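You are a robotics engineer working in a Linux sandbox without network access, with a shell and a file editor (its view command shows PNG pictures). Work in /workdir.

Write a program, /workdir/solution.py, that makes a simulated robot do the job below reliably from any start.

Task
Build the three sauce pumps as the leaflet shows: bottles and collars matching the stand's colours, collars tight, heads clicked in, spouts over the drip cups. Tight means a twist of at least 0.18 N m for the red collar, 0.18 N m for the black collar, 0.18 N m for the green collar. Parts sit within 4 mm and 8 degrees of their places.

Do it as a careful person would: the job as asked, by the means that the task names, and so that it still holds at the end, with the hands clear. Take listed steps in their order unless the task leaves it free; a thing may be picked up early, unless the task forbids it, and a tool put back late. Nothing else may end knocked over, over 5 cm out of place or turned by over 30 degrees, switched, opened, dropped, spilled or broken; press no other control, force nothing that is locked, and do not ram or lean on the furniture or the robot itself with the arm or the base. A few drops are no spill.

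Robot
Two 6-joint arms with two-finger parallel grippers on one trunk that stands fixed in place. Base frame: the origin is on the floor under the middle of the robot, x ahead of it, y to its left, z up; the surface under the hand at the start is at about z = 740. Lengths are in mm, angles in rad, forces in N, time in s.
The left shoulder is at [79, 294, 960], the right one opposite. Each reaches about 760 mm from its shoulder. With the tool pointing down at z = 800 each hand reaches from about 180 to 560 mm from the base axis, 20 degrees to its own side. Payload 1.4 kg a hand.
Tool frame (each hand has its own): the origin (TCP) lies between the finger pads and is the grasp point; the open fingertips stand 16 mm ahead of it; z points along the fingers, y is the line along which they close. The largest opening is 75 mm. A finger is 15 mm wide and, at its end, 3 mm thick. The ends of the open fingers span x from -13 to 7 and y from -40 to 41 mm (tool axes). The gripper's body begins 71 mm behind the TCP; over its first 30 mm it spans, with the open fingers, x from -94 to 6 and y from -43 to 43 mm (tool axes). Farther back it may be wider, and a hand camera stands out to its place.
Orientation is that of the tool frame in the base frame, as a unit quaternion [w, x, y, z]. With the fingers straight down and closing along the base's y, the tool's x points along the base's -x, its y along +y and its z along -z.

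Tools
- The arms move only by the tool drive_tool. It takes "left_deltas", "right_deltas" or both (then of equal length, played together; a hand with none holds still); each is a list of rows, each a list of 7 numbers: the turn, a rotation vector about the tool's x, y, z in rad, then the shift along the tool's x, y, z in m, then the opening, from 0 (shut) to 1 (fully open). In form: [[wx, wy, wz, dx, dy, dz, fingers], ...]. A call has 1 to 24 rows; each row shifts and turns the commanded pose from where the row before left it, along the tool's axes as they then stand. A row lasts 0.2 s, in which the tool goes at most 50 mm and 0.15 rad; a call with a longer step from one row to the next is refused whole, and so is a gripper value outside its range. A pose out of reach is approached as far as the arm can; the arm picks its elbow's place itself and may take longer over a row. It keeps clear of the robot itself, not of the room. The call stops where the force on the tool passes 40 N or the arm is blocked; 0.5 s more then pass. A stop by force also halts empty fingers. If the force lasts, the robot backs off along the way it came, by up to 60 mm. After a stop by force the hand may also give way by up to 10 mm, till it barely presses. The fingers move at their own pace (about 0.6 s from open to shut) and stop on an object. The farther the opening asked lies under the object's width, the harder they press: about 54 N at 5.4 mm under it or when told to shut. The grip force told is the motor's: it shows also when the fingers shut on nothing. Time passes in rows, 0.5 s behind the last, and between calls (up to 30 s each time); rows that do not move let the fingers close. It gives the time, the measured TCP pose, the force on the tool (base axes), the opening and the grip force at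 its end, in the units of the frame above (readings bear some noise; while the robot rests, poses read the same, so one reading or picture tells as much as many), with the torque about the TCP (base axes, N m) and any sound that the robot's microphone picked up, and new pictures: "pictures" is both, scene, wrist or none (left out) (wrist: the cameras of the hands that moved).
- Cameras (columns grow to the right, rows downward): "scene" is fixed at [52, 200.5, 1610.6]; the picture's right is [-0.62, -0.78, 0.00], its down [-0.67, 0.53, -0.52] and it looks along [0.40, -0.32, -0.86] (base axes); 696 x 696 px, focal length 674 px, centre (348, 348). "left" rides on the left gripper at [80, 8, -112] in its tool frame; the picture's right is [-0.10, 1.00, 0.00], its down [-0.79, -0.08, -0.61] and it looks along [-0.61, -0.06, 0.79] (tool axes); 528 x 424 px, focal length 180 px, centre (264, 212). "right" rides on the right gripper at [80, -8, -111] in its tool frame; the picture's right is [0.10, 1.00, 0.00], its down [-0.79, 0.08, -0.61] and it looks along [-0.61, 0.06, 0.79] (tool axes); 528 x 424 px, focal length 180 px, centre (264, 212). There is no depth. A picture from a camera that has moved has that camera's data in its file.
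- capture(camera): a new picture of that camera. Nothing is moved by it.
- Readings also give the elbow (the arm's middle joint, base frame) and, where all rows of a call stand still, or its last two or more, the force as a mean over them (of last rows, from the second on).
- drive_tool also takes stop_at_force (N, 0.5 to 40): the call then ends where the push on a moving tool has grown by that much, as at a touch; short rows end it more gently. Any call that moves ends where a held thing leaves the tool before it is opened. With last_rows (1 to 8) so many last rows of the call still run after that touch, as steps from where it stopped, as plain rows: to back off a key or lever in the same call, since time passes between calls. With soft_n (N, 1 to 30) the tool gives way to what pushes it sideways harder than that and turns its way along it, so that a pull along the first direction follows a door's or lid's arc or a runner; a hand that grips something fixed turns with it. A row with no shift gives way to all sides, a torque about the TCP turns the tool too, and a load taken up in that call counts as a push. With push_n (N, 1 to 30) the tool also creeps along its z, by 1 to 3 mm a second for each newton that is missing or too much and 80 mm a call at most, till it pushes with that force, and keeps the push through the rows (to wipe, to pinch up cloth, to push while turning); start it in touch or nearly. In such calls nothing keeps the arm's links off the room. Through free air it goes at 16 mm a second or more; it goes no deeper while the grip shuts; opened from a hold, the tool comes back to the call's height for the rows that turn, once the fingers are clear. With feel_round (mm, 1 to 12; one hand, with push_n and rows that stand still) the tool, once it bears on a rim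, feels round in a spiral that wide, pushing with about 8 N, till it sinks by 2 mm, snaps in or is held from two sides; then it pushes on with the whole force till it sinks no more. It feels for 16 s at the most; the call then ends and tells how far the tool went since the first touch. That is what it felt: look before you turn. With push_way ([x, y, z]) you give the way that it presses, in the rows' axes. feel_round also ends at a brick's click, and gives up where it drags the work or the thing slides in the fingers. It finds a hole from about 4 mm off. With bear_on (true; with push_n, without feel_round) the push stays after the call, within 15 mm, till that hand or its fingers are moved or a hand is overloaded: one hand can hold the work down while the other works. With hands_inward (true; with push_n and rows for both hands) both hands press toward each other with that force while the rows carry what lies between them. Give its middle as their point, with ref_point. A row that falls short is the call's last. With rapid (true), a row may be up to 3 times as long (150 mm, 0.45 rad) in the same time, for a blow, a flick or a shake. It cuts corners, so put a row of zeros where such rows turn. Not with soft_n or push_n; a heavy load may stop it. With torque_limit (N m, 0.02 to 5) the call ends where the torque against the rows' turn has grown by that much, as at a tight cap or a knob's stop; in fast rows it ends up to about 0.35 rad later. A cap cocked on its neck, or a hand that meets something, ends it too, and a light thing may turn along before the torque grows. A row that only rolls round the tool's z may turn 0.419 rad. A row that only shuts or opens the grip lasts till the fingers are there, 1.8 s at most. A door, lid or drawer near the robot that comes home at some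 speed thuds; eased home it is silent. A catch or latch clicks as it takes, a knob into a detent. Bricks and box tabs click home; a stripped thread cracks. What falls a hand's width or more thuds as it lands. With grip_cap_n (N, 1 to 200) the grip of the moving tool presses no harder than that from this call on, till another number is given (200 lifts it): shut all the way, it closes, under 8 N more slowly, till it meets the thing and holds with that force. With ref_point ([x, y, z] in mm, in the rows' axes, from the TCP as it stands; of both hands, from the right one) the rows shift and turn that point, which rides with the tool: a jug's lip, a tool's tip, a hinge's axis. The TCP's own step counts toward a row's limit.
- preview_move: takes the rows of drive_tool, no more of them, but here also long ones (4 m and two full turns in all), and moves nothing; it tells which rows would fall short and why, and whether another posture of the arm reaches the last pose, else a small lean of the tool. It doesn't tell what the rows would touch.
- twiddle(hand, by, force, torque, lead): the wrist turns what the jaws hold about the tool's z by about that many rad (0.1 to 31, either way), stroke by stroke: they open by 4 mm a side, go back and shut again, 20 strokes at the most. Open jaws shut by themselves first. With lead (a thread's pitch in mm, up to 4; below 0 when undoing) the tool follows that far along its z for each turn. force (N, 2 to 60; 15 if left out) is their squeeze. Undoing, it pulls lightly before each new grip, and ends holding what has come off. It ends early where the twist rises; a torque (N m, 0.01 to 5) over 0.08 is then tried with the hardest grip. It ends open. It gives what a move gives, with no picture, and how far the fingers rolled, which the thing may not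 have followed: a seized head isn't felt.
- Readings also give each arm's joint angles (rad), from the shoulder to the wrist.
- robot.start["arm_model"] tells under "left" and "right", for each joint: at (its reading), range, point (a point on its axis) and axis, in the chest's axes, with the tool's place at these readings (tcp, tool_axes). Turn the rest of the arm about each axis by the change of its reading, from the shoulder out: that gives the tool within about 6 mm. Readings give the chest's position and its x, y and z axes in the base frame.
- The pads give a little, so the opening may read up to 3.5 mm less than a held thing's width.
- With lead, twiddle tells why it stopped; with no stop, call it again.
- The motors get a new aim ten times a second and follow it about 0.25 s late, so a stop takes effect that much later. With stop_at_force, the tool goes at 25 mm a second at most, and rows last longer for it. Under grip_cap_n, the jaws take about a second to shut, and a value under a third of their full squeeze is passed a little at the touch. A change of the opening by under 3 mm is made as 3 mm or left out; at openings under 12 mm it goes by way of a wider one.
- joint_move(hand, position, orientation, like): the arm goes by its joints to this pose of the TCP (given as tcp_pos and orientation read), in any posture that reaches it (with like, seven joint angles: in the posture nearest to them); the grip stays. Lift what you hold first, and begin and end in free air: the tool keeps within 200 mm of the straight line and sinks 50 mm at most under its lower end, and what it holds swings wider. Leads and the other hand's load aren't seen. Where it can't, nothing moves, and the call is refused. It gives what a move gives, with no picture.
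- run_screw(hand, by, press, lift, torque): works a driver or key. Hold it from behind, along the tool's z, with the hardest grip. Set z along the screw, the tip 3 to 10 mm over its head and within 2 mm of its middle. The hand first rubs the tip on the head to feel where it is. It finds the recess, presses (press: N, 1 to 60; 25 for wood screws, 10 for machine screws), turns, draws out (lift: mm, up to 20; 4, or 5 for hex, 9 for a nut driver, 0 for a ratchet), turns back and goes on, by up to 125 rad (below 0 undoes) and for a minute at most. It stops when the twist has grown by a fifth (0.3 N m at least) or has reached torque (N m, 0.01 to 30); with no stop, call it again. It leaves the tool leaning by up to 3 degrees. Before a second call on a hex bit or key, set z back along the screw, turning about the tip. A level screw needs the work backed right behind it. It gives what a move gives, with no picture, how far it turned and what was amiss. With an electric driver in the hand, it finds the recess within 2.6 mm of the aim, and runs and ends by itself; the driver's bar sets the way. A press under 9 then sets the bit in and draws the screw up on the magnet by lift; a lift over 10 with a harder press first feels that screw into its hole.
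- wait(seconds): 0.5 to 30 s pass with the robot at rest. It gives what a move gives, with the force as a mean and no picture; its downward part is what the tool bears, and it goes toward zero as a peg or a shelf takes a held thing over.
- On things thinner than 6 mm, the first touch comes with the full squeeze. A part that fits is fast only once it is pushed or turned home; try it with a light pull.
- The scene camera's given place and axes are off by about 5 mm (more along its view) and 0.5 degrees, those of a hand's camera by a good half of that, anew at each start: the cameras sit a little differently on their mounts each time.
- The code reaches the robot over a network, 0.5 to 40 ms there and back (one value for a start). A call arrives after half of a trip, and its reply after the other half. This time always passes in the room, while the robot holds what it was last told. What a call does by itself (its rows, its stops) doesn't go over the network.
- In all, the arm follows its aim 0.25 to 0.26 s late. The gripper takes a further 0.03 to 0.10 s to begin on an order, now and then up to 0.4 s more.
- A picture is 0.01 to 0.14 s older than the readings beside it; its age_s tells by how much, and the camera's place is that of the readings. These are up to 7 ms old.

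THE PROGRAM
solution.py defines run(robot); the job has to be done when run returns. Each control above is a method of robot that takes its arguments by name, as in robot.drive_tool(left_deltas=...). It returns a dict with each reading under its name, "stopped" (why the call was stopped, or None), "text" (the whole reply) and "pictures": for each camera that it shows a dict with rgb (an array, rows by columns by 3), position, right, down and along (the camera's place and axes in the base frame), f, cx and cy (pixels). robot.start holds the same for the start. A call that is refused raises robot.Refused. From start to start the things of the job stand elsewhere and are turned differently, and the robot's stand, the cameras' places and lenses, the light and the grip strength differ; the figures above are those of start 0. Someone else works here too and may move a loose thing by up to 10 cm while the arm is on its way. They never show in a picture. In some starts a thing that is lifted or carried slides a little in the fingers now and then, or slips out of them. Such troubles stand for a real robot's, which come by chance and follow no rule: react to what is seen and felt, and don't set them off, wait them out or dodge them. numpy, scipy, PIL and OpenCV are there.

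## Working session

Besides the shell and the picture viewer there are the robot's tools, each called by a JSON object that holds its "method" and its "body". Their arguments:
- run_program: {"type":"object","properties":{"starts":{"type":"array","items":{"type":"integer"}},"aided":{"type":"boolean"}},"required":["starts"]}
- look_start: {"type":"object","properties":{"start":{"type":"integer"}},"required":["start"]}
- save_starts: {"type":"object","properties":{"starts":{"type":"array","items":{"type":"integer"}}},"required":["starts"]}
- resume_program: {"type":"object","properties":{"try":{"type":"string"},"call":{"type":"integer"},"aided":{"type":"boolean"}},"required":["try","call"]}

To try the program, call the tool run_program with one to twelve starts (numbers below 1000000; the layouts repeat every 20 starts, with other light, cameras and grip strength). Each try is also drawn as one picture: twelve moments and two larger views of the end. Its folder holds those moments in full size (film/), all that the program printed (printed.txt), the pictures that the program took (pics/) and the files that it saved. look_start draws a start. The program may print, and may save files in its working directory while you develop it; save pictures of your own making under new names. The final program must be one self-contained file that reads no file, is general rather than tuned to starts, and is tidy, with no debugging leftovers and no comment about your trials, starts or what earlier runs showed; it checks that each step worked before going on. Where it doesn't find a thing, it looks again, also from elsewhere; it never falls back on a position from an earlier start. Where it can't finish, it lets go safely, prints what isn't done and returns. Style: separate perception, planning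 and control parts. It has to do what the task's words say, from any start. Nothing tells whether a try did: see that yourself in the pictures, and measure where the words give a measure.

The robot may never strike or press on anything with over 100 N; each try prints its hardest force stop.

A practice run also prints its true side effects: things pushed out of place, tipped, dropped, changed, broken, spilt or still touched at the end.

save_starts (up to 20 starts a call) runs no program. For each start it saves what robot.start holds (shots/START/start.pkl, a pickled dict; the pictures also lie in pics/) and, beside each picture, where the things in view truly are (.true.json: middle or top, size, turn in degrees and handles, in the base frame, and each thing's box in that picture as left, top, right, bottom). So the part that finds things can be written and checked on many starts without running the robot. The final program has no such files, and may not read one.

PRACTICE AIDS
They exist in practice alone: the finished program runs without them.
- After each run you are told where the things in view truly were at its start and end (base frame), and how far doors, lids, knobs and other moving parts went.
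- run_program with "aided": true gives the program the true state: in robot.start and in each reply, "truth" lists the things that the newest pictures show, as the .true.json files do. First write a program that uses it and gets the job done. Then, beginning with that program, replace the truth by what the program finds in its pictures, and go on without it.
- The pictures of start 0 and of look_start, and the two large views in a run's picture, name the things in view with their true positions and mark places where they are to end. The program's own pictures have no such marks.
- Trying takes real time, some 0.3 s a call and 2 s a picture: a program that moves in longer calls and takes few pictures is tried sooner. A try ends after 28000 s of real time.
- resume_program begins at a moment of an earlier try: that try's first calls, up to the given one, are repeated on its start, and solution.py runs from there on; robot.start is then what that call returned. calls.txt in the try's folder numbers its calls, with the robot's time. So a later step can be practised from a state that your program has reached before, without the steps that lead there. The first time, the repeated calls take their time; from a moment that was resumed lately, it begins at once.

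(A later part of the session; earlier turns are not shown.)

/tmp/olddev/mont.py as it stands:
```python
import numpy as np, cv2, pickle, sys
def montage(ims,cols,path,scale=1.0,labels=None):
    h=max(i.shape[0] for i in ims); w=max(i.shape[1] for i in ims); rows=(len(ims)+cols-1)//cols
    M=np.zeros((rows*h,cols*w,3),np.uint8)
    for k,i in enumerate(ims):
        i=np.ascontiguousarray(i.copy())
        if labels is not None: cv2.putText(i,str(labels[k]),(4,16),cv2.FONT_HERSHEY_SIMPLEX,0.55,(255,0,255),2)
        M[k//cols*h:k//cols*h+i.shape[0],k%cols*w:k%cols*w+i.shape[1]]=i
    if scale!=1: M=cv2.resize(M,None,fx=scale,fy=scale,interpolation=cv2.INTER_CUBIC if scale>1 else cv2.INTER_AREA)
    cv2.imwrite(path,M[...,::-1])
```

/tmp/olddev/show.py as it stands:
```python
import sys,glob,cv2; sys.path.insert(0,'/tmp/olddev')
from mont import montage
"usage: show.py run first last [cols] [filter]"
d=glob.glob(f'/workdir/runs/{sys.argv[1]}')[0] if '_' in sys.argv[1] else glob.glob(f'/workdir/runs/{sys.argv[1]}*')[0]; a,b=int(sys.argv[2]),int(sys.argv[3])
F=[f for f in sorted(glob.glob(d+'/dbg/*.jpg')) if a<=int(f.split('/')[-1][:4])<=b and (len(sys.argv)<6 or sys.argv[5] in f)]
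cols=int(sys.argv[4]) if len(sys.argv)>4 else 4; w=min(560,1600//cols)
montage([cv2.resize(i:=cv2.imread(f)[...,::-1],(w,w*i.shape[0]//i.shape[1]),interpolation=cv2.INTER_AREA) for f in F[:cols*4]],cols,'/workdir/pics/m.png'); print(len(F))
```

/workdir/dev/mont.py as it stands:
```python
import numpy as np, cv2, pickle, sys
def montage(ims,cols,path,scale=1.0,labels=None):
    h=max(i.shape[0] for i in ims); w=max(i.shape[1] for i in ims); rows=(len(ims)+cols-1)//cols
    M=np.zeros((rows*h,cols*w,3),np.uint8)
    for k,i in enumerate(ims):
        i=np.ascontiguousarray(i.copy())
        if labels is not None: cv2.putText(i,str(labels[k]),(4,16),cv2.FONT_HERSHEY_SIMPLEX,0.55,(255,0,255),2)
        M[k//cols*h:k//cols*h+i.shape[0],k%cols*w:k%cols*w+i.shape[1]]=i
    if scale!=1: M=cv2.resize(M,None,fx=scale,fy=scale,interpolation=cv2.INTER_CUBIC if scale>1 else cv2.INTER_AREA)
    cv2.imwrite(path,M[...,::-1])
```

View /workdir/pics/m.png

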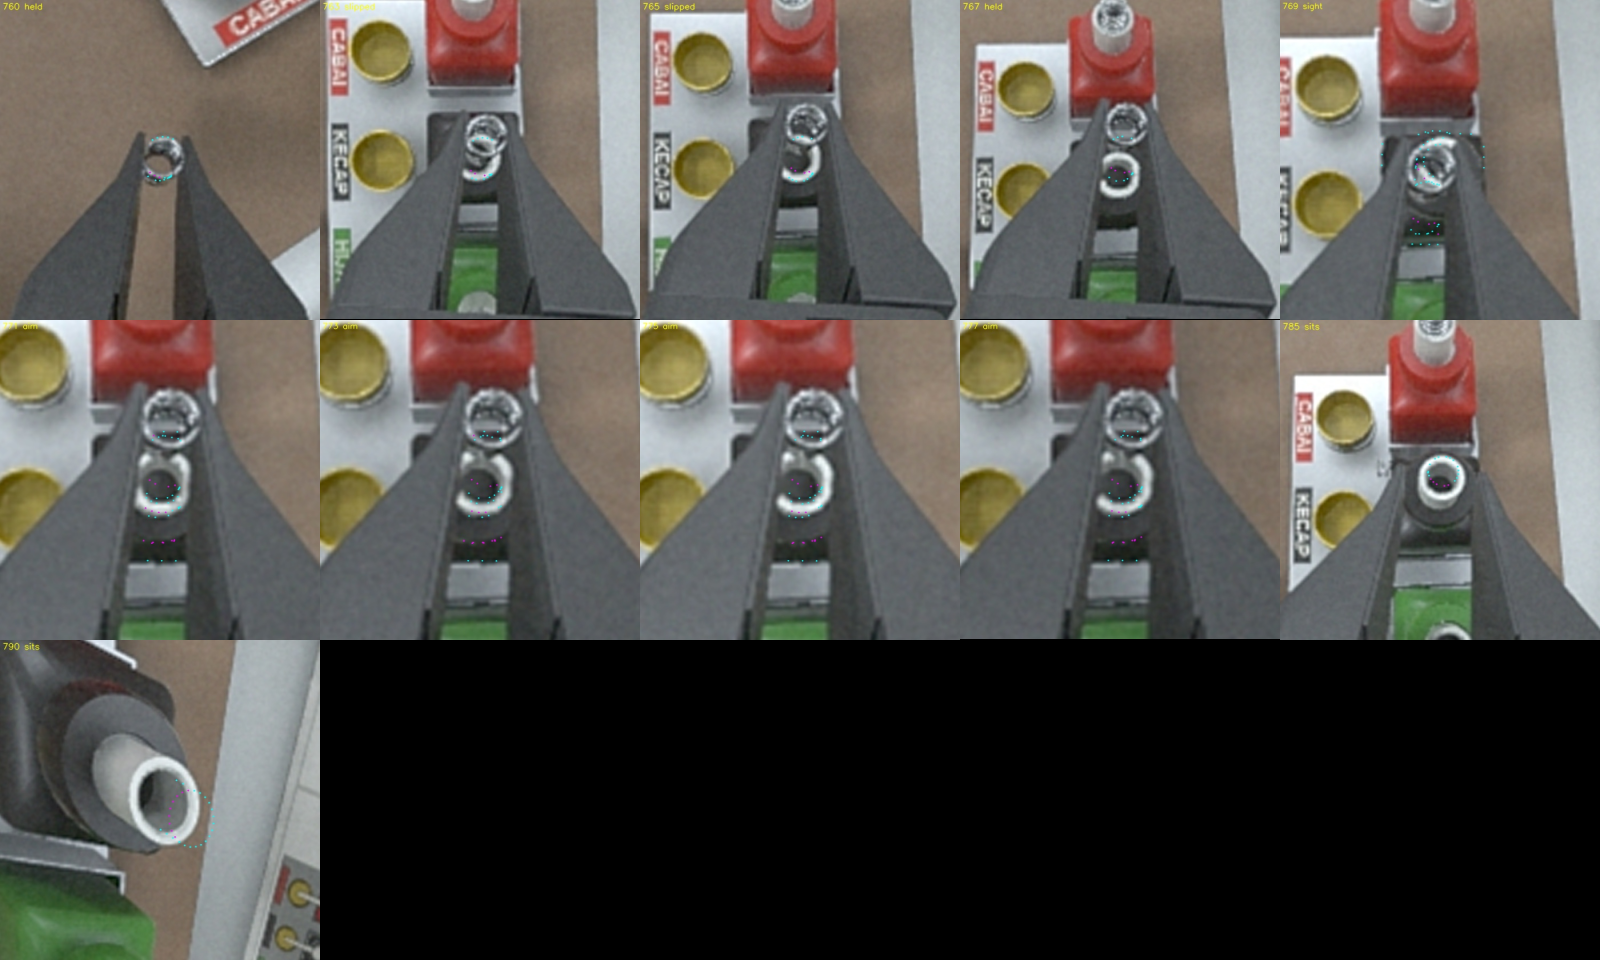

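```bash
cd /workdir && cat src/d_vision.py
```

```text
from c_kinematics import *

# ======================================================================================================================
# Perception: pictures, and fitting models to their edges
# ======================================================================================================================

OPPONENTS = np.array([[1 / 3, 1 / 3, 1 / 3], [1, -1, 0], [0.5, 0.5, -1]], np.float32)
PALETTE = np.array([(150, 150, 150), (125, 92, 70), (190, 40, 35), (70, 145, 55), (45, 43, 42), (185, 150, 40),
                    (205, 205, 198), (150, 150, 150), (205, 203, 192), (0, 0, 0)]) @ OPPONENTS.T


def contrast_tables():
    """For each pair of materials: the change of colour and grain to look for, and how much the opposite change counts."""
    count = len(PALETTE)
    change, opposite = np.zeros((count, count, 4)), np.zeros((count, count))
    for a, b in itertools.product(range(UNKNOWN), repeat=2):
        d = PALETTE[a] - PALETTE[b]
        if norm(d[1:]) > 15:
            brightness = 0.0 if {a, b} & {GREY, COIL} else 0.5 if BLACK in (a, b) else 0.15
            change[a, b, :3] = unit(d * (brightness, 1, 1))
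        elif COIL in (a, b):
            change[a, b, 0] = 0.2 * np.sign(d[0])
        elif abs(d[0]) > 30:
            change[a, b, 0], opposite[a, b] = 0.6 * np.sign(d[0]), 0.5 * (abs(d[0]) < 80)
        else:
            change[a, b, 0], opposite[a, b] = 0.4, 1
        change[a, b, 3] = 0.8 * (int(a == COIL) - int(b == COIL))
    return change, opposite


EDGE_CHANGE, EDGE_OPPOSITE = contrast_tables()


def white_balance(rgb):
    """The gains that make grey things grey. Nothing in the room is blue, so they are the least warm in the picture."""
    pixels = cv2.resize(rgb, None, fx=0.25, fy=0.25, interpolation=cv2.INTER_AREA).reshape(-1, 3).astype(np.float32) + 1
    tints, lit = np.log(pixels / pixels.mean(1, keepdims=True)), (pixels.min(1) > 20) & (pixels.max(1) < 245)
    coolness = np.where(lit, tints[:, 2] - tints[:, 0] - 3 * np.maximum(tints[:, 1] - 0.08, 0), -9)
    cast = np.median(tints[coolness >= np.percentile(coolness, 91)], 0)
    for tolerance in (0.15, 0.12, 0.06):
        grey = lit & (np.ptp(tints - cast, axis=1) < tolerance) & (pixels.mean(1) > 80)
        if grey.sum() > 50:
            cast = np.median(tints[grey], 0)
    return np.exp(-cast)


def grain_of(rgb):
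    """Per pixel: the depth of fine lines and specks, such as a coil shows. A plain edge has none."""
    grey, disc = cv2.cvtColor(rgb, cv2.COLOR_RGB2GRAY), cv2.getStructuringElement(cv2.MORPH_ELLIPSE, (5, 5))
    return cv2.morphologyEx(grey, cv2.MORPH_CLOSE, disc) - cv2.morphologyEx(grey, cv2.MORPH_OPEN, disc)


def picture_pose(picture):
    """Where a picture says that its camera is, in the robot's base frame."""
    u, _, vt = np.linalg.svd(np.c_[picture["right"], picture["down"], picture["along"]])
    return frame(u @ vt, picture["position"])


class View:
    """A picture, its camera's pose, and the parts of the robot that may stand in it."""

    def __init__(self, picture, pose, riders=(), others=()):
        self.rgb, self.pose = np.asarray(picture["rgb"], np.uint8), pose
        self.focal, self.centre = picture["f"], np.array([picture["cx"], picture["cy"]]) - 0.5
        self.size = np.array(self.rgb.shape[1::-1])
        self.gain = white_balance(self.rgb)
        self.riders, self.others = list(riders), list(others)
        self.grain = grain_of(self.rgb)
        self.near_hand = self.covered(self.own_hand, 2)

    @property
    def eye(self):
        return self.pose[:3, 3]

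    @property
    def own_hand(self):
        """riders are given in the camera's frame and go with it; others stand in the room."""
        return [Body(b.shape, self.pose @ b.pose) for b in self.riders]

    @property
    def robot(self):
        return self.own_hand + self.others

    def balanced(self):
        return self.rgb * self.gain

    def project(self, points, pose=None):
        local = apply(inverse(self.pose if pose is None else pose), points)
        return local[..., :2] / np.maximum(local[..., 2:], 1e-3) * self.focal + self.centre, local[..., 2]

    def rays(self, pixels):
        return np.c_[(pixels - self.centre) / self.focal, np.ones(len(pixels))] @ self.pose[:3, :3].T

    def inside(self, pixels, depth, border=3):
        return (depth > 15) & ((pixels > border) & (pixels < self.size - 1 - border)).all(-1)

    def colours(self, pixels):
        """Brightness, red against green, yellow against blue and grain at a table of places."""
        low = np.clip(pixels.min((0, 1)).astype(int) - 3, 0, self.size - 2)
        high = np.clip(pixels.max((0, 1)).astype(int) + 5, low + 2, self.size)
        window = slice(low[1], high[1]), slice(low[0], high[0])
        patch = np.dstack([cv2.transform(self.rgb[window].astype(np.float32), OPPONENTS * self.gain), self.grain[window]])
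        return sample(cv2.GaussianBlur(patch, (0, 0), 0.6), pixels - low, cv2.INTER_CUBIC)

    def covered(self, bodies, grow=0):
        """Mask of the pixels in which these bodies stand."""
        mask = np.zeros(self.rgb.shape[:2], np.uint8)
        for body in bodies:
            for solid in body.shape.solids:
                local = in_front(apply(inverse(self.pose) @ body.pose, solid.corners))
                if len(local) > 2:
                    pixels = np.clip(local[:, :2] / local[:, 2:] * self.focal + self.centre, -1e4, 1e4)
                    cv2.fillConvexPoly(mask, cv2.convexHull(np.round(pixels * 4).astype(np.int32)), 1, shift=2)
        return cv2.dilate(mask, np.ones((2 * grow + 1,) * 2, np.uint8)) > 0


def in_front(corners, near=10.0):
    """The corners of a convex solid in a camera's frame, cut off just before the lens."""
    front, back = corners[corners[:, 2] >= near], corners[corners[:, 2] < near]
    a, b = front[:, None], back[None]
    return np.vstack([front, (a + (b - a) * (a[..., 2:] - near) / (a[..., 2:] - b[..., 2:])).reshape(-1, 3)])


def sample(image, pixels, how=cv2.INTER_LINEAR):
    """The image's values at a table of places."""
    return cv2.remap(image, pixels.astype(np.float32), None, how, borderMode=cv2.BORDER_REPLICATE)


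def edge_points(body, eye):
    """Points on a body's edges and outlines, their directions, and which of them exist from this eye."""
    edges = body.shape.edges
    points, directions = apply(body.pose, edges[:, :3]), edges[:, 3:6] @ body.pose[:3, :3].T
    rod = edges[:, 6] > 0
    found = [(points[~rod], directions[~rod], np.ones((~rod).sum(), bool))]
    middle, axis, radius, slope = points[rod], directions[rod], edges[rod, 6:7], edges[rod, 7:8]
    height = np.sum((eye - middle) * axis, -1, keepdims=True)
    toward = eye - middle - height * axis
    cosine = np.clip((radius + slope * height) / np.maximum(norm(toward)[:, None], 1e-6), -1, 1)
    for side in (1, -1):
        outward = cosine * unit(toward) + side * np.sqrt(1 - cosine ** 2) * np.cross(axis, unit(toward))
        found.append((middle + radius * outward, unit(axis + slope * outward), np.abs(cosine[:, 0]) < 0.97))
    return [np.concatenate(column) for column in zip(*found)]


class Edges:
    """The edge samples of some bodies that a view should show, with the materials on either side of them."""

    def __init__(self, view, bodies, scene):
        points, directions, exists = map(np.concatenate, zip(*[edge_points(b, view.eye) for b in bodies]))
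        pixels, depth = view.project(points)
        index = np.flatnonzero(exists & view.inside(pixels, depth))
        index = index[~view.near_hand[tuple(np.round(pixels[index, ::-1]).astype(int).T)]]
        cells = np.floor(np.c_[pixels[index] / 2.5, points[index] / 12]) @ (1, 1e3, 1e6, 1e8, 1e10)
        index = index[np.unique(cells, return_index=True)[1]]
        points, pixels, depth = points[index], pixels[index], depth[index]
        tangents = unit(view.project(points + 0.5 * directions[index])[0] - pixels)
        normals = tangents[:, ::-1] * (-1, 1)
        aside = normals * np.maximum(0.8, 0.6 * view.focal / depth)[:, None]
        hit, material, _ = first_hits(list(scene) + view.robot, view.eye,
                                      view.rays(np.vstack([pixels, pixels + aside, pixels - aside])),
                                      np.repeat([0.5, 0, 0], len(pixels)))
        sides = material.reshape(3, -1)[1:].T
        seen = (hit[:len(pixels)] > depth - 1) & (sides != UNKNOWN).all(1)
        self.view, self.index, self.sides = view, index[seen], sides[seen]
        self.points, self.pixels, self.normals = points[seen], pixels[seen], normals[seen]
        self.telling = self.sides[:, 0] != self.sides[:, 1]

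    def __len__(self):
        return len(self.points)

    def search(self, reach):
        """Offsets along each normal at which the picture has an edge of the right kind, and its strength there."""
        steps = np.arange(-reach - 1, reach + 1.01, 0.5)
        if not len(self):
            return np.zeros((2, 0, len(steps) - 4))
        lines = self.pixels[:, None] + steps[:, None] * self.normals[:, None]
        tangents = (self.normals[:, ::-1] * (1, -1))[:, None]
        profile = self.view.colours(np.vstack([lines - tangents, lines, lines + tangents]))
        profile = profile.reshape(3, len(self), len(steps), -1).mean(0)
        rise = np.einsum("ntc,nc->nt", profile[:, 2:] - profile[:, :-2], EDGE_CHANGE[tuple(self.sides.T)])
        rise = np.maximum(rise, -rise * EDGE_OPPOSITE[tuple(self.sides.T)][:, None])
        before, here, after = rise[:, :-2], rise[:, 1:-1], rise[:, 2:]
        peak = (here > before) & (here >= after) & (here > 0)
        offsets = steps[2:-2] + 0.25 * peak * (before - after) / np.minimum(before - 2 * here + after, -1e-6)
        return offsets, here * peak * np.where(self.telling, 1, 0.5)[:, None]

    def jacobian(self, pivot):
        """How far each sample goes along its normal for a small turn about the pivot and a shift of its body."""
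        local = apply(inverse(self.view.pose), self.points)
        slope = np.c_[self.normals, -np.sum(self.normals * local[:, :2], -1) / local[:, 2]]
        slope = slope * self.view.focal / local[:, 2:] @ self.view.pose[:3, :3].T
        return np.c_[np.cross(self.points - pivot, slope), slope]


def match(offsets, strengths, expected, width):
    """For each sample: the way to the best edge near where it is expected, and how well that agrees (0 to 1)."""
    agreement = strengths ** 2 / (strengths ** 2 + 25) * np.exp(-0.5 * ((offsets - expected[:, None]) / width) ** 2)
    best = (np.arange(len(offsets)), (agreement * np.sqrt(strengths)).argmax(1))
    return offsets[best] - expected, agreement[best]


@dataclass
class Fit:
    pose: np.ndarray
    information: np.ndarray
    count: int = 0
    support: float = 0.0

    @property
    def usable(self):
        return self.support > 0.2 and self.count > 8

    @property
    def good(self):
        return self.support > 0.25 and self.count > 15

    @property
    def merit(self):
        """Unlike the support, this gains nothing from edges being hidden."""
        return self.count * (self.support - 0.3)


def fit_pose(pose, pivot_in_pose, covariance, measure, widths):
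    """Moves a pose from its guess till edges agree. measure(pose, pivot) gives pairs of Edges and their Jacobian."""
    guess, prior = pose, np.linalg.inv(covariance)
    fit = Fit(pose, np.zeros((6, 6)))
    for width in widths:
        pivot = apply(pose, pivot_in_pose)
        pairs = [(edges, jacobian) for edges, jacobian in measure(pose, pivot) if len(edges)]
        if not pairs:
            break
        offsets, strengths = map(np.concatenate, zip(*[edges.search(np.ceil(2.5 * width)) for edges, _ in pairs]))
        jacobian, telling = np.vstack([j for _, j in pairs]), np.concatenate([edges.telling for edges, _ in pairs])
        drift, step = pose_step(guess @ shift(pivot_in_pose), pose @ shift(pivot_in_pose)), np.zeros(6)
        for _ in range(6):
            miss, agreement = match(offsets, strengths, jacobian @ step, width)
            weights = agreement * (telling | (width < 2.5)) / width ** 2
            information = jacobian.T @ (jacobian * weights[:, None])
            step = step + np.linalg.solve(information + prior, jacobian.T @ (weights * miss) - prior @ (drift + step))
        pose = step_pose(pose, step, pivot)
        fit = Fit(pose, information, int(telling.sum()), agreement[telling].sum() / max(telling.sum(), 1))
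    return fit


def spread(turn, way):
    return np.diag(np.repeat([turn, way], 3) ** 2.0)


def fit_camera(view, landmarks, scene, covariance, widths, pivot=np.zeros(3)):
    """Corrects a view's pose by the edges of things whose places are known."""
    def measure(pose, about):
        view.pose = pose
        edges = Edges(view, landmarks, scene)
        return [(edges, -edges.jacobian(about))]

    fit = fit_pose(view.pose, pivot, covariance, measure, widths)
    view.pose = fit.pose
    return fit


def fit_body(views, body, scene, covariance, widths, pivot=None, along=()):
    """The pose near the body's at which its edges agree best with the views.

    scene holds the other bodies, and along those that move as one with it.
    """
    def measure(pose, about):
        trials = [Body(b.shape, pose @ inverse(body.pose) @ b.pose) for b in (body, *along)]
        found = [Edges(view, trials, list(scene) + trials) for view in views]
        return [(edges, edges.jacobian(about)) for edges in found]

    return fit_pose(body.pose, body.shape.centre if pivot is None else pivot, covariance, measure, widths)


def brownness(view):
    """Per pixel, from -1 to 1: whether it has the board's colour; 0 where the robot stands."""
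    red, green, blue = cv2.split(cv2.GaussianBlur(view.balanced(), (0, 0), 1.0) + 3)
    warm, yellow = np.log(red / green), np.log(green / blue)
    brown = (warm > 0.14) & (warm < 0.55) & (yellow > 0.1) & (yellow < 0.55)
    return np.where(view.covered(view.robot, 2), 0, np.where(brown, 1, -1)).astype(np.float32)


def board_probes():
    """Points on and around the board, and whether they are brown (1) or not (-1)."""
    x, y = np.meshgrid(np.arange(-210.0, 211, 20), np.arange(-410.0, 411, 20))
    on_board = (np.abs(x) < BOARD_HALF[0]) & (np.abs(y) < BOARD_HALF[1])
    on_stand = (x > -55) & (x < 95) & (np.abs(y) < 125)
    points = np.stack([x, y, np.where(on_stand, PLATE_Z, 0)], -1).reshape(-1, 3)
    return points, np.where(on_board & ~on_stand, 1.0, -1.0).ravel()


def board_agreement(view, brown, poses):
    """For each of these camera poses: how well the brown in the picture lies where the board would."""
    points, sign = board_probes()
    pixels, depth = view.project(points, poses)
    value = sample(brown, pixels) * view.inside(pixels, depth, 0)
    return np.where(sign > 0, np.where(value < 0, 0.6 * value, value), -np.maximum(value, 0)).sum(-1)


def search_camera(view, covariance, pivot=np.zeros(3)):
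    """Brings a view's pose near to the truth when its guess may be far off."""
    random = np.random.default_rng(0)
    brown = cv2.GaussianBlur(brownness(view), (0, 0), 1.5)
    anchor, prior = view.pose @ shift(pivot), np.linalg.inv(covariance)
    mean, scatter = np.zeros(6), covariance
    for _ in range(7):
        steps = np.vstack([mean, random.multivariate_normal(mean, scatter, 250)])
        poses = frame(rot(steps[:, :3]) @ anchor[:3, :3], anchor[:3, 3] + steps[:, 3:]) @ shift(-pivot)
        score = board_agreement(view, brown, poses) - 1.5 * np.einsum("ni,ij,nj->n", steps, prior, steps)
        best = np.argsort(-score)[:20]
        mean, scatter = steps[best].mean(0), 1.3 * np.cov(steps[best].T) + 0.002 * covariance
    view.pose = poses[best[0]]


def find_board(view):
    """The robot's base frame as seen from the board, from a view whose pose is given in the base frame."""
    brown = cv2.GaussianBlur(brownness(view), (0, 0), 3)
    best = np.array([480.0, -100.0, 0.0])
    for reach, count in (((240, 360, 0.6), (13, 19, 7)), ((40, 40, 0.15), (9, 9, 7)), ((10, 10, 0.04), (7, 7, 7))):
        grid = np.stack(np.meshgrid(*[np.linspace(-r, r, n) for r, n in zip(reach, count)]), -1).reshape(-1, 3) + best
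        bases = inverse(upright(np.c_[grid[:, :2], np.full(len(grid), BOARD_IN_BASE_Z)], grid[:, 2]))
        score = np.concatenate([board_agreement(view, brown, part @ view.pose) for part in np.array_split(bases, 8)])
        best, base = grid[score.argmax()], bases[score.argmax()]
    return base
```

```bash
cd /workdir && cat src/i_plans.py src/j_control.py; cat dev/replay.py
```

```text
from h_grasps import *

# ======================================================================================================================
# Planning: where parts go in the pumps, and the strokes that turn them there
# ======================================================================================================================


def spout_headings(world, head, colour):
    """Headings from which the spout can be swung over its cup without meeting another pump."""
    others = [part for part in world.parts if part.station not in (None, colour)]
    headings = [SPOUT_HEADING]
    for way in (1, -1):
        for angle in SPOUT_HEADING + way * np.arange(1, 14) * 10 * DEG:
            pose = upright(world.spot("head", colour, FITTINGS["head"].seat), angle)
            if clearances(apply(pose, head.skin), others, 10).min() < 8:
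                break
            headings.append(angle)
    return np.array(headings)


def berths_in_pump(world, part, colour):
    name = part.kind.name
    fitting = FITTINGS[name]
    headings = spout_headings(world, part, colour) if part.kind is HEAD else [SPOUT_HEADING]
    return [Berth(upright(world.spot(name, colour, fitting.seat + drop), angle),
                  lift=max(fitting.mouth + 12 - fitting.seat - drop, 25), guided=True,
                  cost=2.4 * (drop - fitting.drops[0]) / (fitting.drops[-1] + 1) + 0.4 * abs(angle - SPOUT_HEADING))
            for drop in fitting.drops for angle in headings]


def plumb(pose, point):
    """The pose stood upright about a point in its own frame."""
    return turned(pose, rot_between(pose[:3, 2], EZ), apply(pose, point))


def tool_over(arm, tip, target):
    """The tool's pose at which the held part stands plumb with its tip at the target."""
    pose = plumb(arm.held.pose, tip)
    if arm.held.kind.turns == 4:
        pose = turned(pose, rot(-wrap(heading(pose[:3, 0]), np.pi / 2) * EZ), apply(pose, tip))
    return shift(target - apply(pose, tip)) @ pose @ inverse(arm.in_hand)


def plan_sighting(world, arm, sample_view, stack, mouth):
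    """A pose beside the mouth from which the hand's camera sees the most of it past the held part; None without any."""
    tools = np.array([tool_over(arm, np.zeros(3), point) for point in circle_points(mouth + 12 * EZ, EZ, 28, 8)[0]])
    q, room = arm.model.solve(tools)
    free = (room > 0.02) & (Space.of(world, arm).clearance(q, 8) > 5)

    def shown(tool):
        view = copy.copy(sample_view)
        view.pose = tool @ arm.mount
        return len(Edges(view, stack[:1], stack + [Body(arm.held.shape, tool @ arm.in_hand)]))

    return max(tools[free], key=shown, default=None)


class Hunch:
    """Where a mouth may truly lie from where it seems to be. It is least sure along the line of sight."""

    STEP = 0.2

    def __init__(self, sight, play):
        self.sight, self.play = unit(sight), play
        self.along, aside = np.mgrid[-30:31, -30:31] * self.STEP
        self.offsets = np.stack([aside, self.along, 0 * aside], -1) @ axes_from(EZ, sight).T
        self.odds = (1 + ((self.along / 1.3) ** 2 + (aside / 0.5) ** 2) / 3) ** -2.5
        self.drifts = []

    def aim(self):
        """The offset to start from, given that the tip drifts aside as it is lowered."""
        chance = ndimage.gaussian_filter(self.odds, np.hypot(0.4, self.play / 2) / self.STEP, mode="constant")
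        return self.offsets.reshape(-1, 3)[chance.argmax()] - sum(self.drifts) / (len(self.drifts) + 0.8)

    def rule_out(self, start, offset):
        """Takes in that the tip, lowered from one offset from the mouth, has met the rim at another."""
        self.drifts.append((offset - start) * (1, 1, 0))
        self.odds *= 0.1 + 0.9 * ramp(norm((self.offsets - offset)[..., :2]), self.play - 0.3, self.play + 0.5)

    def feel_depth(self, offset):
        """Takes in the height at which the tip seems to be while it lies on the rim."""
        along = offset[2] * norm(self.sight[:2]) / min(self.sight[2], -0.1)
        P('  depth says', along)  #dbg
        self.odds *= (1 + ((self.along - along) * self.sight[2] / 0.55) ** 2 / 3) ** -1.5


@dataclass
class Stroke:
    """A grip about a seated part's axis, given for an axis through the origin, and the angle that it can swing by."""
    arm: ArmState
    grip: np.ndarray
    hand_way: np.ndarray
    opening: float
    angle: float


def plan_towing(world, way):
    """A hold on a free peg or socket, by which the board can be slid along a way; None without any."""
    bodies, options = world.bodies(), []
    pins = [(np.array([x, y, z]), width) for x, z, width in ((SOCKET_X, 17, 18.4), (PEG_X, 10, 8.6)) for y in HOLDER_YS]
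    for arm, (pin, width) in itertools.product(world.arms, pins):
        if clearances(pin[None], world.loose(), 20)[0] > 15:
            azimuths, tilts = np.mgrid[-180:180:15, 0:21:10].reshape(2, -1) * DEG
            tools = tool_pose(pin, azimuths, tilts) @ shift((-PAD_X, 0, -10))
            costs = sum(posture_cost(arm, shift(offset) @ tools)[0] for offset in (0 * EZ, 50 * EZ, way))
            costs += sum(crowding(hand_clearances(shift(rise * EZ) @ tools, width + 12, bodies, ridges_of(bodies)))
                         for rise in (0, 20, 50))
            costs += tilts + 2 * np.abs(np.cross(tools[:, :3, 1], unit(way))[:, 2]) + 8 / width + abs(pin[1] + 255) / 200
            tool = tools[costs.argmin()]
            options.append((costs.min(), Hold(arm, None, tool, None, width, pin, tool[:3, 1], 50 * EZ, None, width + 12)))
    cost, hold = min(options, key=lambda option: option[0], default=(NO_WAY, None))
    return hold if cost < NO_WAY else None


def plan_stroke(world, part, centre, width, wanted):
    """The grip at the centre that turns a part best by the wanted angle about the vertical; None without any."""
    step, opening, options = 5 * DEG, width + 2 * FINGER_ROOM, []
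    bodies = world.bodies([part])
    ridges = ridges_of(bodies)
    for arm, tilt, depth in itertools.product(world.arms, np.arange(0, 71, 10) * DEG, (6, 10)):
        azimuths = heading(centre - arm.root) + np.copysign(step, wanted) * np.arange(-26, 27)
        grips = tool_pose(np.zeros(3), azimuths, tilt) @ shift((-PAD_X, 0, -depth))
        tools = shift(centre) @ grips
        cost, q = posture_cost(arm, tools)
        usable = np.flatnonzero(cost < NO_WAY)
        if not len(usable):
            continue
        room = hand_clearances(tools[usable], opening, bodies, ridges)
        cost[usable] += crowding(room - 1) + crowding(link_clearances(arm, q[usable], bodies, 15) - 6)
        for first in np.flatnonzero(cost < NO_WAY):
            worst = np.maximum.accumulate(cost[first:first + 1 + int(min(abs(wanted), 2.6) / step + 0.99)])
            angles = np.minimum(step * np.arange(len(worst)), abs(wanted))
            total = worst + 0.5 * np.maximum((abs(wanted) + 0.01) / (angles + 0.01), 1 + 2 * (angles < abs(wanted)))
            options.append((total.min() + 0.5 * tilt + 6 * max(tilt - 45 * DEG, 0) + 0.03 * depth, arm, grips[first], angles[total.argmin()]))
    for cost, arm, grip, angle in sorted(options, key=lambda option: option[0]):
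        if cost >= NO_WAY:
            break
        for way in 50 * unit([EZ - grip[:3, 2], EZ, -grip[:3, 2]]):
            tools = shift(centre + np.linspace(0, 1, 7)[:, None] * way) @ grip
            shut = part.distance(hand_points(tools[:1], width + 2)[0], 3).min()
            room = hand_clearances(tools, opening, bodies + [part], ridges_of(bodies + [part])).min()
            if shut > 0 and room > 1.6 and posture_cost(arm, tools)[0].max() < NO_WAY:
                return Stroke(arm, grip, way, opening, np.copysign(angle, wanted))
    return None
from i_plans import *

# ======================================================================================================================
# Control
# ======================================================================================================================

LIGHT_PUSH, SINK_PER_ROW = 3.0, 1.9


class Setback(Exception):
    """A step did not come off; the job looks again, about the place if one is given, and tries anew."""

    def __init__(self, reason, place=None):
        super().__init__(reason)
        self.place = place


def reading_pose(reply, name):
    w, x, y, z = reply[f"{name}_orientation"]
    return frame(Rotation.from_quat([x, y, z, w]).as_matrix(), reply[f"{name}_tcp_pos"])


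class Controller:
    """Drives the arms to poses on the board and keeps the world's record of them up to date."""

    def __init__(self, robot, world):
        self.robot, self.world = robot, world
        self.fingers = {arm: min(1.0, robot.start[f"{arm.name}_opening"] / MAX_OPENING) for arm in world.arms}
        self.reply = self._note(robot.start)
        for arm in world.arms:
            arm.mount = inverse(reading_pose(robot.start, arm.name)) @ picture_pose(robot.start["pictures"][arm.name])

    def _note(self, reply):
        for arm in self.world.arms:
            arm.q = arm.chain.sharpen(np.delete(reply[f"{arm.name}_joint angles"], 2), reply[f"{arm.name}_tcp_pos"])
            arm.opening = reply[f"{arm.name}_opening"]
            if arm.held:
                arm.held.pose = arm.tool @ arm.in_hand
        return reply

    def picture(self, camera):
        return self.robot.capture(camera=camera)["pictures"][camera]

    def force(self, arm):
        return np.array(self.reply.get(f"{arm.name}_mean force") or self.reply[f"{arm.name}_wrist_force"])

    def twist(self, arm):
        return self.reply[f"{arm.name}_wrist_torque"][2]

    def _listen(self, arm):
        """A head that the hand works on snaps as it goes home, and pops as it comes out again."""
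        sounds = re.findall(r"snap|click|pop", self.reply["text"].partition("heard")[2])
        heads = [part for part in self.world.parts if part.kind is HEAD and part.station]
        if sounds and heads:
            min(heads, key=lambda head: norm(head.pose[:3, 3] - arm.tool[:3, 3])).fast = sounds[-1] != "pop"

    @staticmethod
    def check_reach(arm, steps):
        """Refuses rows that would stretch the arm out, since it cannot be steered there."""
        poses = itertools.accumulate(frame(rot(steps[:, :3]), steps[:, 3:]), np.matmul, initial=arm.chain.forward(arm.q))
        bend = arm.chain.inverse(np.array(list(poses)))[0][:, 2] - ELBOW_SET
        if bend.min() < min(bend[0] - 0.02, LEAST_BEND - 0.06):
            raise Setback("out of reach")

    def drive(self, arm, steps, **options):
        """Plays rows of turn and shift, in rad and mm."""
        self.check_reach(arm, np.asarray(steps))
        rows = [[*map(float, step[:3]), *map(float, step[3:] / 1000), self.fingers[arm]] for step in np.asarray(steps)]
        for first in range(0, len(rows), 24):
            try:
                reply = self.robot.drive_tool(**{f"{arm.name}_deltas": rows[first:first + 24]}, **options)
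            except self.robot.Refused as refusal:
                raise Setback(str(refusal)) from refusal
            self.reply = self._note(reply)
            self._listen(arm)
            self._check_hold(arm)
            if reply["stopped"]:
                raise Setback(reply["stopped"], arm.tool[:3, 3])
            if "would meet" in reply["text"]:
                raise Setback("the robot is in its own way")

    def _check_hold(self, arm):
        part = arm.held
        if part and arm.opening < 2.5:
            self.world.parts.remove(part)
            arm.held = None
            raise Setback(f"the {part.kind} has left the hand", part.middle)
        if part and arm.opening < arm.held_width - 4:
            arm.held_width = arm.opening
            raise Setback(f"the {part.kind} has shifted in the hand")

    def rest(self, arm, rows=2, **options):
        self.drive(arm, np.zeros((rows, 6)), **options)

    def set_fingers(self, arm, width, **options):
        self.fingers[arm] = float(np.clip(width / MAX_OPENING, 0, 1))
        self.rest(arm, 1, **options)

    def shut(self, arm, force):
        self.set_fingers(arm, 0, grip_cap_n=force)
        self.rest(arm)

    def release(self, arm, width):
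        arm.held = None
        self.set_fingers(arm, width)
        self.rest(arm)

    @staticmethod
    def steps_along(arm, postures, pace, gentle=True):
        """Rows that lead through closely spaced postures at a pace in mm a row, starting and ending gently."""
        poses = arm.chain.forward(postures)
        small = pose_step(poses[:-1], poses[1:])
        length = np.r_[0, np.cumsum(np.maximum(norm(small[:, 3:]), min(pace, 40) / 0.12 * norm(small[:, :3])))] + 1e-9
        marks = [0.0]
        while marks[-1] < length[-1]:
            room = min(marks[-1], length[-1] - marks[-1])
            marks.append(marks[-1] + (min(pace, 8 + 0.7 * room) if gentle else pace))
        marks = np.array(marks) * length[-1] / marks[-1]
        poses = arm.chain.forward(np.stack([np.interp(marks, length, column) for column in postures.T], -1))
        local = inverse(poses[:-1]) @ poses[1:]
        return np.c_[rotvec(local[:, :3, :3]), local[:, :3, 3]]

    def follow(self, arm, path, pace):
        """Goes through free air along straight ways between postures."""
        fine = np.vstack([np.linspace(a, b, 40) for a, b in zip([arm.q, *path[1:]], path[1:])])
        self.drive(arm, self.steps_along(arm, fine, pace))
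        if joint_way(arm.q, path[-1]) > 14:
            self.drive(arm, self.steps_along(arm, np.linspace(arm.q, path[-1], 10), pace))

    def go(self, arm, posture):
        """Takes the arm to a posture by a free way, with the other arm out of it."""
        if posture is not HOME:
            self.park(self.world.other(arm))
        legs = plan_path(Space.of(self.world, arm), posture)
        if not legs:
            raise Setback("no free way")
        for path, pace in legs:
            self.follow(arm, path, pace)

    def park(self, arm):
        if joint_way(arm.q, HOME) > 60:
            self.go(arm, HOME)

    def glide(self, arm, goal, pace=15.0, **options):
        """Moves the tool straight to a pose."""
        if arm.model.solve(goal)[1] < -0.03:
            raise Setback("out of reach")
        start, end = arm.chain.forward(np.array([arm.q, arm.readings_for(goal)]))
        postures = arm.chain.inverse(blend(start, end, np.linspace(0, 1, 12)))[0]
        self.drive(arm, self.steps_along(arm, postures, pace, pace > 8), **options)

    def settle(self, arm, goal, tolerance=1.0, tries=3):
        """Glides to a pose in free air, and on till the readings agree with it."""
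        for _ in range(tries):
            way, turn = gap_between(arm.tool, goal)
            if way < tolerance and turn < tolerance * 0.6 * DEG:
                return
            self.glide(arm, goal)

    @staticmethod
    def downward(arm, force):
        """The options of a call that pushes straight down."""
        return {"push_n": force, "push_way": [float(v) for v in -arm.tool[2, :3]]}

    def press(self, arm, force, rows):
        self.rest(arm, rows, **self.downward(arm, force))

    def sink(self, arm, distance):
        """Lowers the tool with a light push till it has gone that far or is held up; gives how far it went."""
        start, gone = arm.tool[2, 3], 0.0
        while gone < distance - 1.5:
            rows = int(np.clip((distance - gone) / SINK_PER_ROW + 0.5, 2, 12))
            self.press(arm, LIGHT_PUSH, rows)
            before, gone = gone, start - arm.tool[2, 3]
            P('  sink', rows, gone - before, self.force(arm))  #dbg
            if gone - before < 0.4 * SINK_PER_ROW * rows:
                break
        return gone

    def swing(self, arm, centre, angle, rise=0.0):
        """Turns the tool about the vertical through a point, and lets it rise or sink meanwhile."""
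        shares = np.linspace(0, 1, int(abs(angle) / 0.1) + 3)[1:]
        poses = [shift(t * rise * EZ) @ turned(arm.tool, rot(t * angle * EZ), centre) for t in shares]
        self.drive(arm, self.steps_along(arm, np.array([arm.q, *map(arm.readings_for, poses)]), 40, False))
"rebuild located views of earlier runs"
import sys; sys.path[:0]=['/workdir/src','/workdir/dev']
import dbg,glob,os,re,json,pickle,gzip
from m_job import *
from dv import draw,around,crop
from mont import montage
dbg.P=lambda *a:None
import e_world,f_detect,f_track
for m in (e_world,f_detect,f_track): m.P=lambda *a:None; m.snap=lambda *a,**k:None
def lines(run): return [(int(l[1:5]),' '.join(l.split(']',1)[1].split())) for l in open(f'/workdir/runs/{run}/out.txt') if l.startswith('[')]
def cps(run): return sorted(int(os.path.basename(f)[:-4]) for f in glob.glob(f'/workdir/runs/{run}/cp/*.pkl'))
def job_at(run,call): return dbg.restore(f'/workdir/runs/{run}/cp/{max(c for c in cps(run) if c<=call)}.pkl')
import functools
@functools.cache
def pic_names(run):
    F=sorted((f[:-4] for f in glob.glob(f'/workdir/runs/{run}/pics/*.png') if not os.path.basename(f).startswith('000')),key=lambda f:int(os.path.basename(f).split('_')[0]))
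    C=[int(l.split()[0]) for l in open(f'/workdir/runs/{run}/calls.txt') if l.strip().endswith('capture')]
    assert len(F)==len(C),(len(F),len(C)); return dict(zip(C,F))
def picture(run,call,cam):
    f=pic_names(run)[call]; assert cam in f; p=json.load(open(f+'.json')); p['rgb']=cv2.imread(f+'.png')[...,::-1].copy(); return p
def put_arm(job,run,call,arm,opening):
    p=picture(run,call,arm.name)
    if not hasattr(arm,'nominal'):
        s=int(run.split('start')[1]); st=pickle.load(open(f'/workdir/shots/{s%20}/start.pkl','rb'))
        arm.nominal=inverse(reading_pose(st,arm.name))@picture_pose(st['pictures'][arm.name])
    arm.q=arm.chain.inverse((picture_pose(p)@inverse(arm.nominal))[None])[0][0]; arm.opening=opening
    return p
def view_at(job,run,call,arm,opening,unsure=()):
    p=put_arm(job,run,call,arm,opening); arm.model.wander=None
    return hand_view(job.world,arm,p,unsure)
def dump(obj,path):
    import b_models as m
    K=dbg.kinds()
    class Pk(pickle.Pickler):
        def persistent_id(s,o):
            if isinstance(o,m.Kind): return ('k',str(o))
            if isinstance(o,m.Shape):
                for n,k in K.items():
                    if k.shape is o: return ('s',n)
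                for n,k in enumerate([*m.GRIPPER.fingers,m.GRIPPER.palm,m.GRIPPER.camera]):
                    if k is o: return ('g',n)
    with gzip.open(path,'wb',compresslevel=1) as f: Pk(f).dump((obj,0))
load=dbg.restore
```

```bash
cd /workdir && ls runs | tail -50 | tr '\n' ' '; echo; for r in runs/04[2-7]*; do ls $r | grep -c . >/dev/null; ls $r/*slipped* $r/*/*slipped* 2>/dev/null; done | wc -l; ls runs/047_start155 | head; cat dev/show.py; cat dev/dbg.py
```

```text
042_start8 043_start0 044_start60 044_start61 044_start65 044_start67 044_start68 044_start69 044_start71 044_start72 044_start76 044_start77 044_start78 044_start79 045_start80 045_start82 045_start83 045_start84 045_start86 045_start88 045_start90 045_start92 045_start93 045_start94 045_start95 045_start97 046_start120 046_start121 046_start123 046_start125 046_start127 046_start128 046_start129 046_start131 046_start136 046_start137 046_start138 046_start139 047_start140 047_start142 047_start143 047_start144 047_start146 047_start149 047_start150 047_start152 047_start153 047_start154 047_start155 047_start157 
75
calls.txt
cp
dbg
film
film.png
out.txt
pics
printed.txt
replies.txt
solution.py
import sys,glob,cv2; sys.path.insert(0,'/workdir/dev')
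from mont import montage
"usage: show.py run first last [cols] [filter]"
d=glob.glob(f'/workdir/runs/{sys.argv[1]}')[0] if '_' in sys.argv[1] else glob.glob(f'/workdir/runs/{sys.argv[1]}*')[0]; a,b=int(sys.argv[2]),int(sys.argv[3])
F=[f for f in sorted(glob.glob(d+'/dbg/*.jpg')) if a<=int(f.split('/')[-1][:4])<=b and (len(sys.argv)<6 or sys.argv[5] in f)]
cols=int(sys.argv[4]) if len(sys.argv)>4 else 4; w=min(560,1600//cols)
montage([cv2.resize(i:=cv2.imread(f)[...,::-1],(w,w*i.shape[0]//i.shape[1]),interpolation=cv2.INTER_AREA) for f in F[:cols*4]],cols,'/workdir/pics/m.png'); print(len(F))
"debug helpers for runs"
import pickle,time,os,sys,json
import numpy as np, cv2
np.set_printoptions(precision=1,suppress=True,linewidth=220)
STATE=dict(out=None,calls=0,time=0,n=0)
def P(*a):
    if STATE['out'] is None: STATE['out']=open('out.txt','a')
    print(f"[{STATE['calls']:4d} {STATE['time']:5.0f}s cpu{time.process_time():4.0f}]",*[round(float(x),2) if isinstance(x,(float,np.floating)) else x for x in a],file=STATE['out'],flush=True)
class Counting:
    def __init__(s,robot): s._r=robot; s.last=robot.start; s.truths=[(0,robot.start['truth'])] if robot.start.get('truth') else []; STATE['robot']=s
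    def __getattr__(s,k):
        v=getattr(s._r,k)
        if not callable(v) or k=='Refused': return v
        def f(**kw):
            STATE['calls']+=1; r=v(**kw); STATE['time']=r.get('time',STATE['time'])
            if k=='capture' and r.get('truth'): s.truths=s.truths[-25:]+[(STATE['calls'],r['truth'])]
            if k!='capture':
                s.last=r
                with open('replies.txt','a') as o: print(STATE['calls'],k,{a:b for a,b in kw.items() if 'deltas' not in a},'|',' '.join(l for l in r['text'].split('\n') if not l.startswith(('left_','right_','chest','time'))),file=o)
            return r
        return f
def snap(view,bodies,scene,tag,centre=None,half=70,sc=4):
    from dv import draw,around
    os.makedirs('dbg',exist_ok=True); STATE['n']+=1
    box=around(view,centre,half) if centre is not None else None
    im=draw(view,bodies,scene,sc=sc if box else 1.2,box=box,gamma=.75,r=14)
    cv2.putText(im,f"{STATE['calls']} {tag}",(4,16),0,.5,(255,255,0),1,cv2.LINE_AA)
    cv2.imwrite(f"dbg/{STATE['calls']:04d}_{STATE['n']:03d}_{tag.replace(' ','_')}.jpg",im[...,::-1])
D6=np.repeat([57.3,1],3)
def start_number():
    import re; m=re.search(r'start(\d+)',os.getcwd()); return int(m.group(1)) if m else 0
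def describe(h):
    t=h.tool; return f"{h.arm.name[0]}({t[0,3]:.0f},{t[1,3]:.0f},{t[2,3]:.0f} w{h.width:.0f} tilt{np.degrees(np.arccos(np.clip(-t[2,2],-1,1))):.0f})"
def tell_truth(p):
    R=STATE.get('robot')
    if R is None or not R.truths: return ''
    from dv import board0
    B=board0(start_number()); T=[(c,t) for c,L in R.truths for t in L if p.kind.name.split()[-1] in t['name'] and p.kind.colour in t['name']]
    last=[x for x in T if x[0]==R.truths[-1][0] and np.linalg.norm(x[1]['centre']-B-p.middle)<25]
    c,t=min(last or T[::-1],key=lambda x:np.linalg.norm(x[1]['centre']-B-p.middle),default=(0,None))
    return '' if t is None else f"| true-est {np.array(t['centre'])-B-p.middle} tilt {t['tilt']} (est {np.degrees(np.arccos(np.clip(p.pose[2,2],-1,1))):.0f}) yaw {t.get('yaw')} age {STATE['calls']-c}"
def kinds():
    import b_models as m
    return {str(k):k for k in m.KIT}
def checkpoint(job,task):
    import b_models as m
    K=kinds()
    class Pk(pickle.Pickler):
        def persistent_id(s,o):
            if isinstance(o,m.Kind): return ('k',str(o))
            if isinstance(o,m.Shape):
                for n,k in K.items():
                    if k.shape is o: return ('s',n)
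                for n,k in enumerate([*m.GRIPPER.fingers,m.GRIPPER.palm,m.GRIPPER.camera]):
                    if k is o: return ('g',n)
            if isinstance(o,Counting): return ('r','')
    job.control.reply={k:v for k,v in job.control.reply.items() if k!='pictures'}
    os.makedirs('cp',exist_ok=True)
    import gzip
    with gzip.open(f"cp/{STATE['calls']}.pkl",'wb',compresslevel=1) as f: Pk(f).dump((job,STATE['calls']))
def restore(path,R=None):
    import b_models as m, gzip
    K=kinds()
    class U(pickle.Unpickler):
        def persistent_load(s,i): return R if i[0]=='r' else K[i[1]] if i[0]=='k' else K[i[1]].shape if i[0]=='s' else [*m.GRIPPER.fingers,m.GRIPPER.palm,m.GRIPPER.camera][i[1]]
    job,STATE['calls']=U(gzip.open(path,'rb')).load(); return job
```

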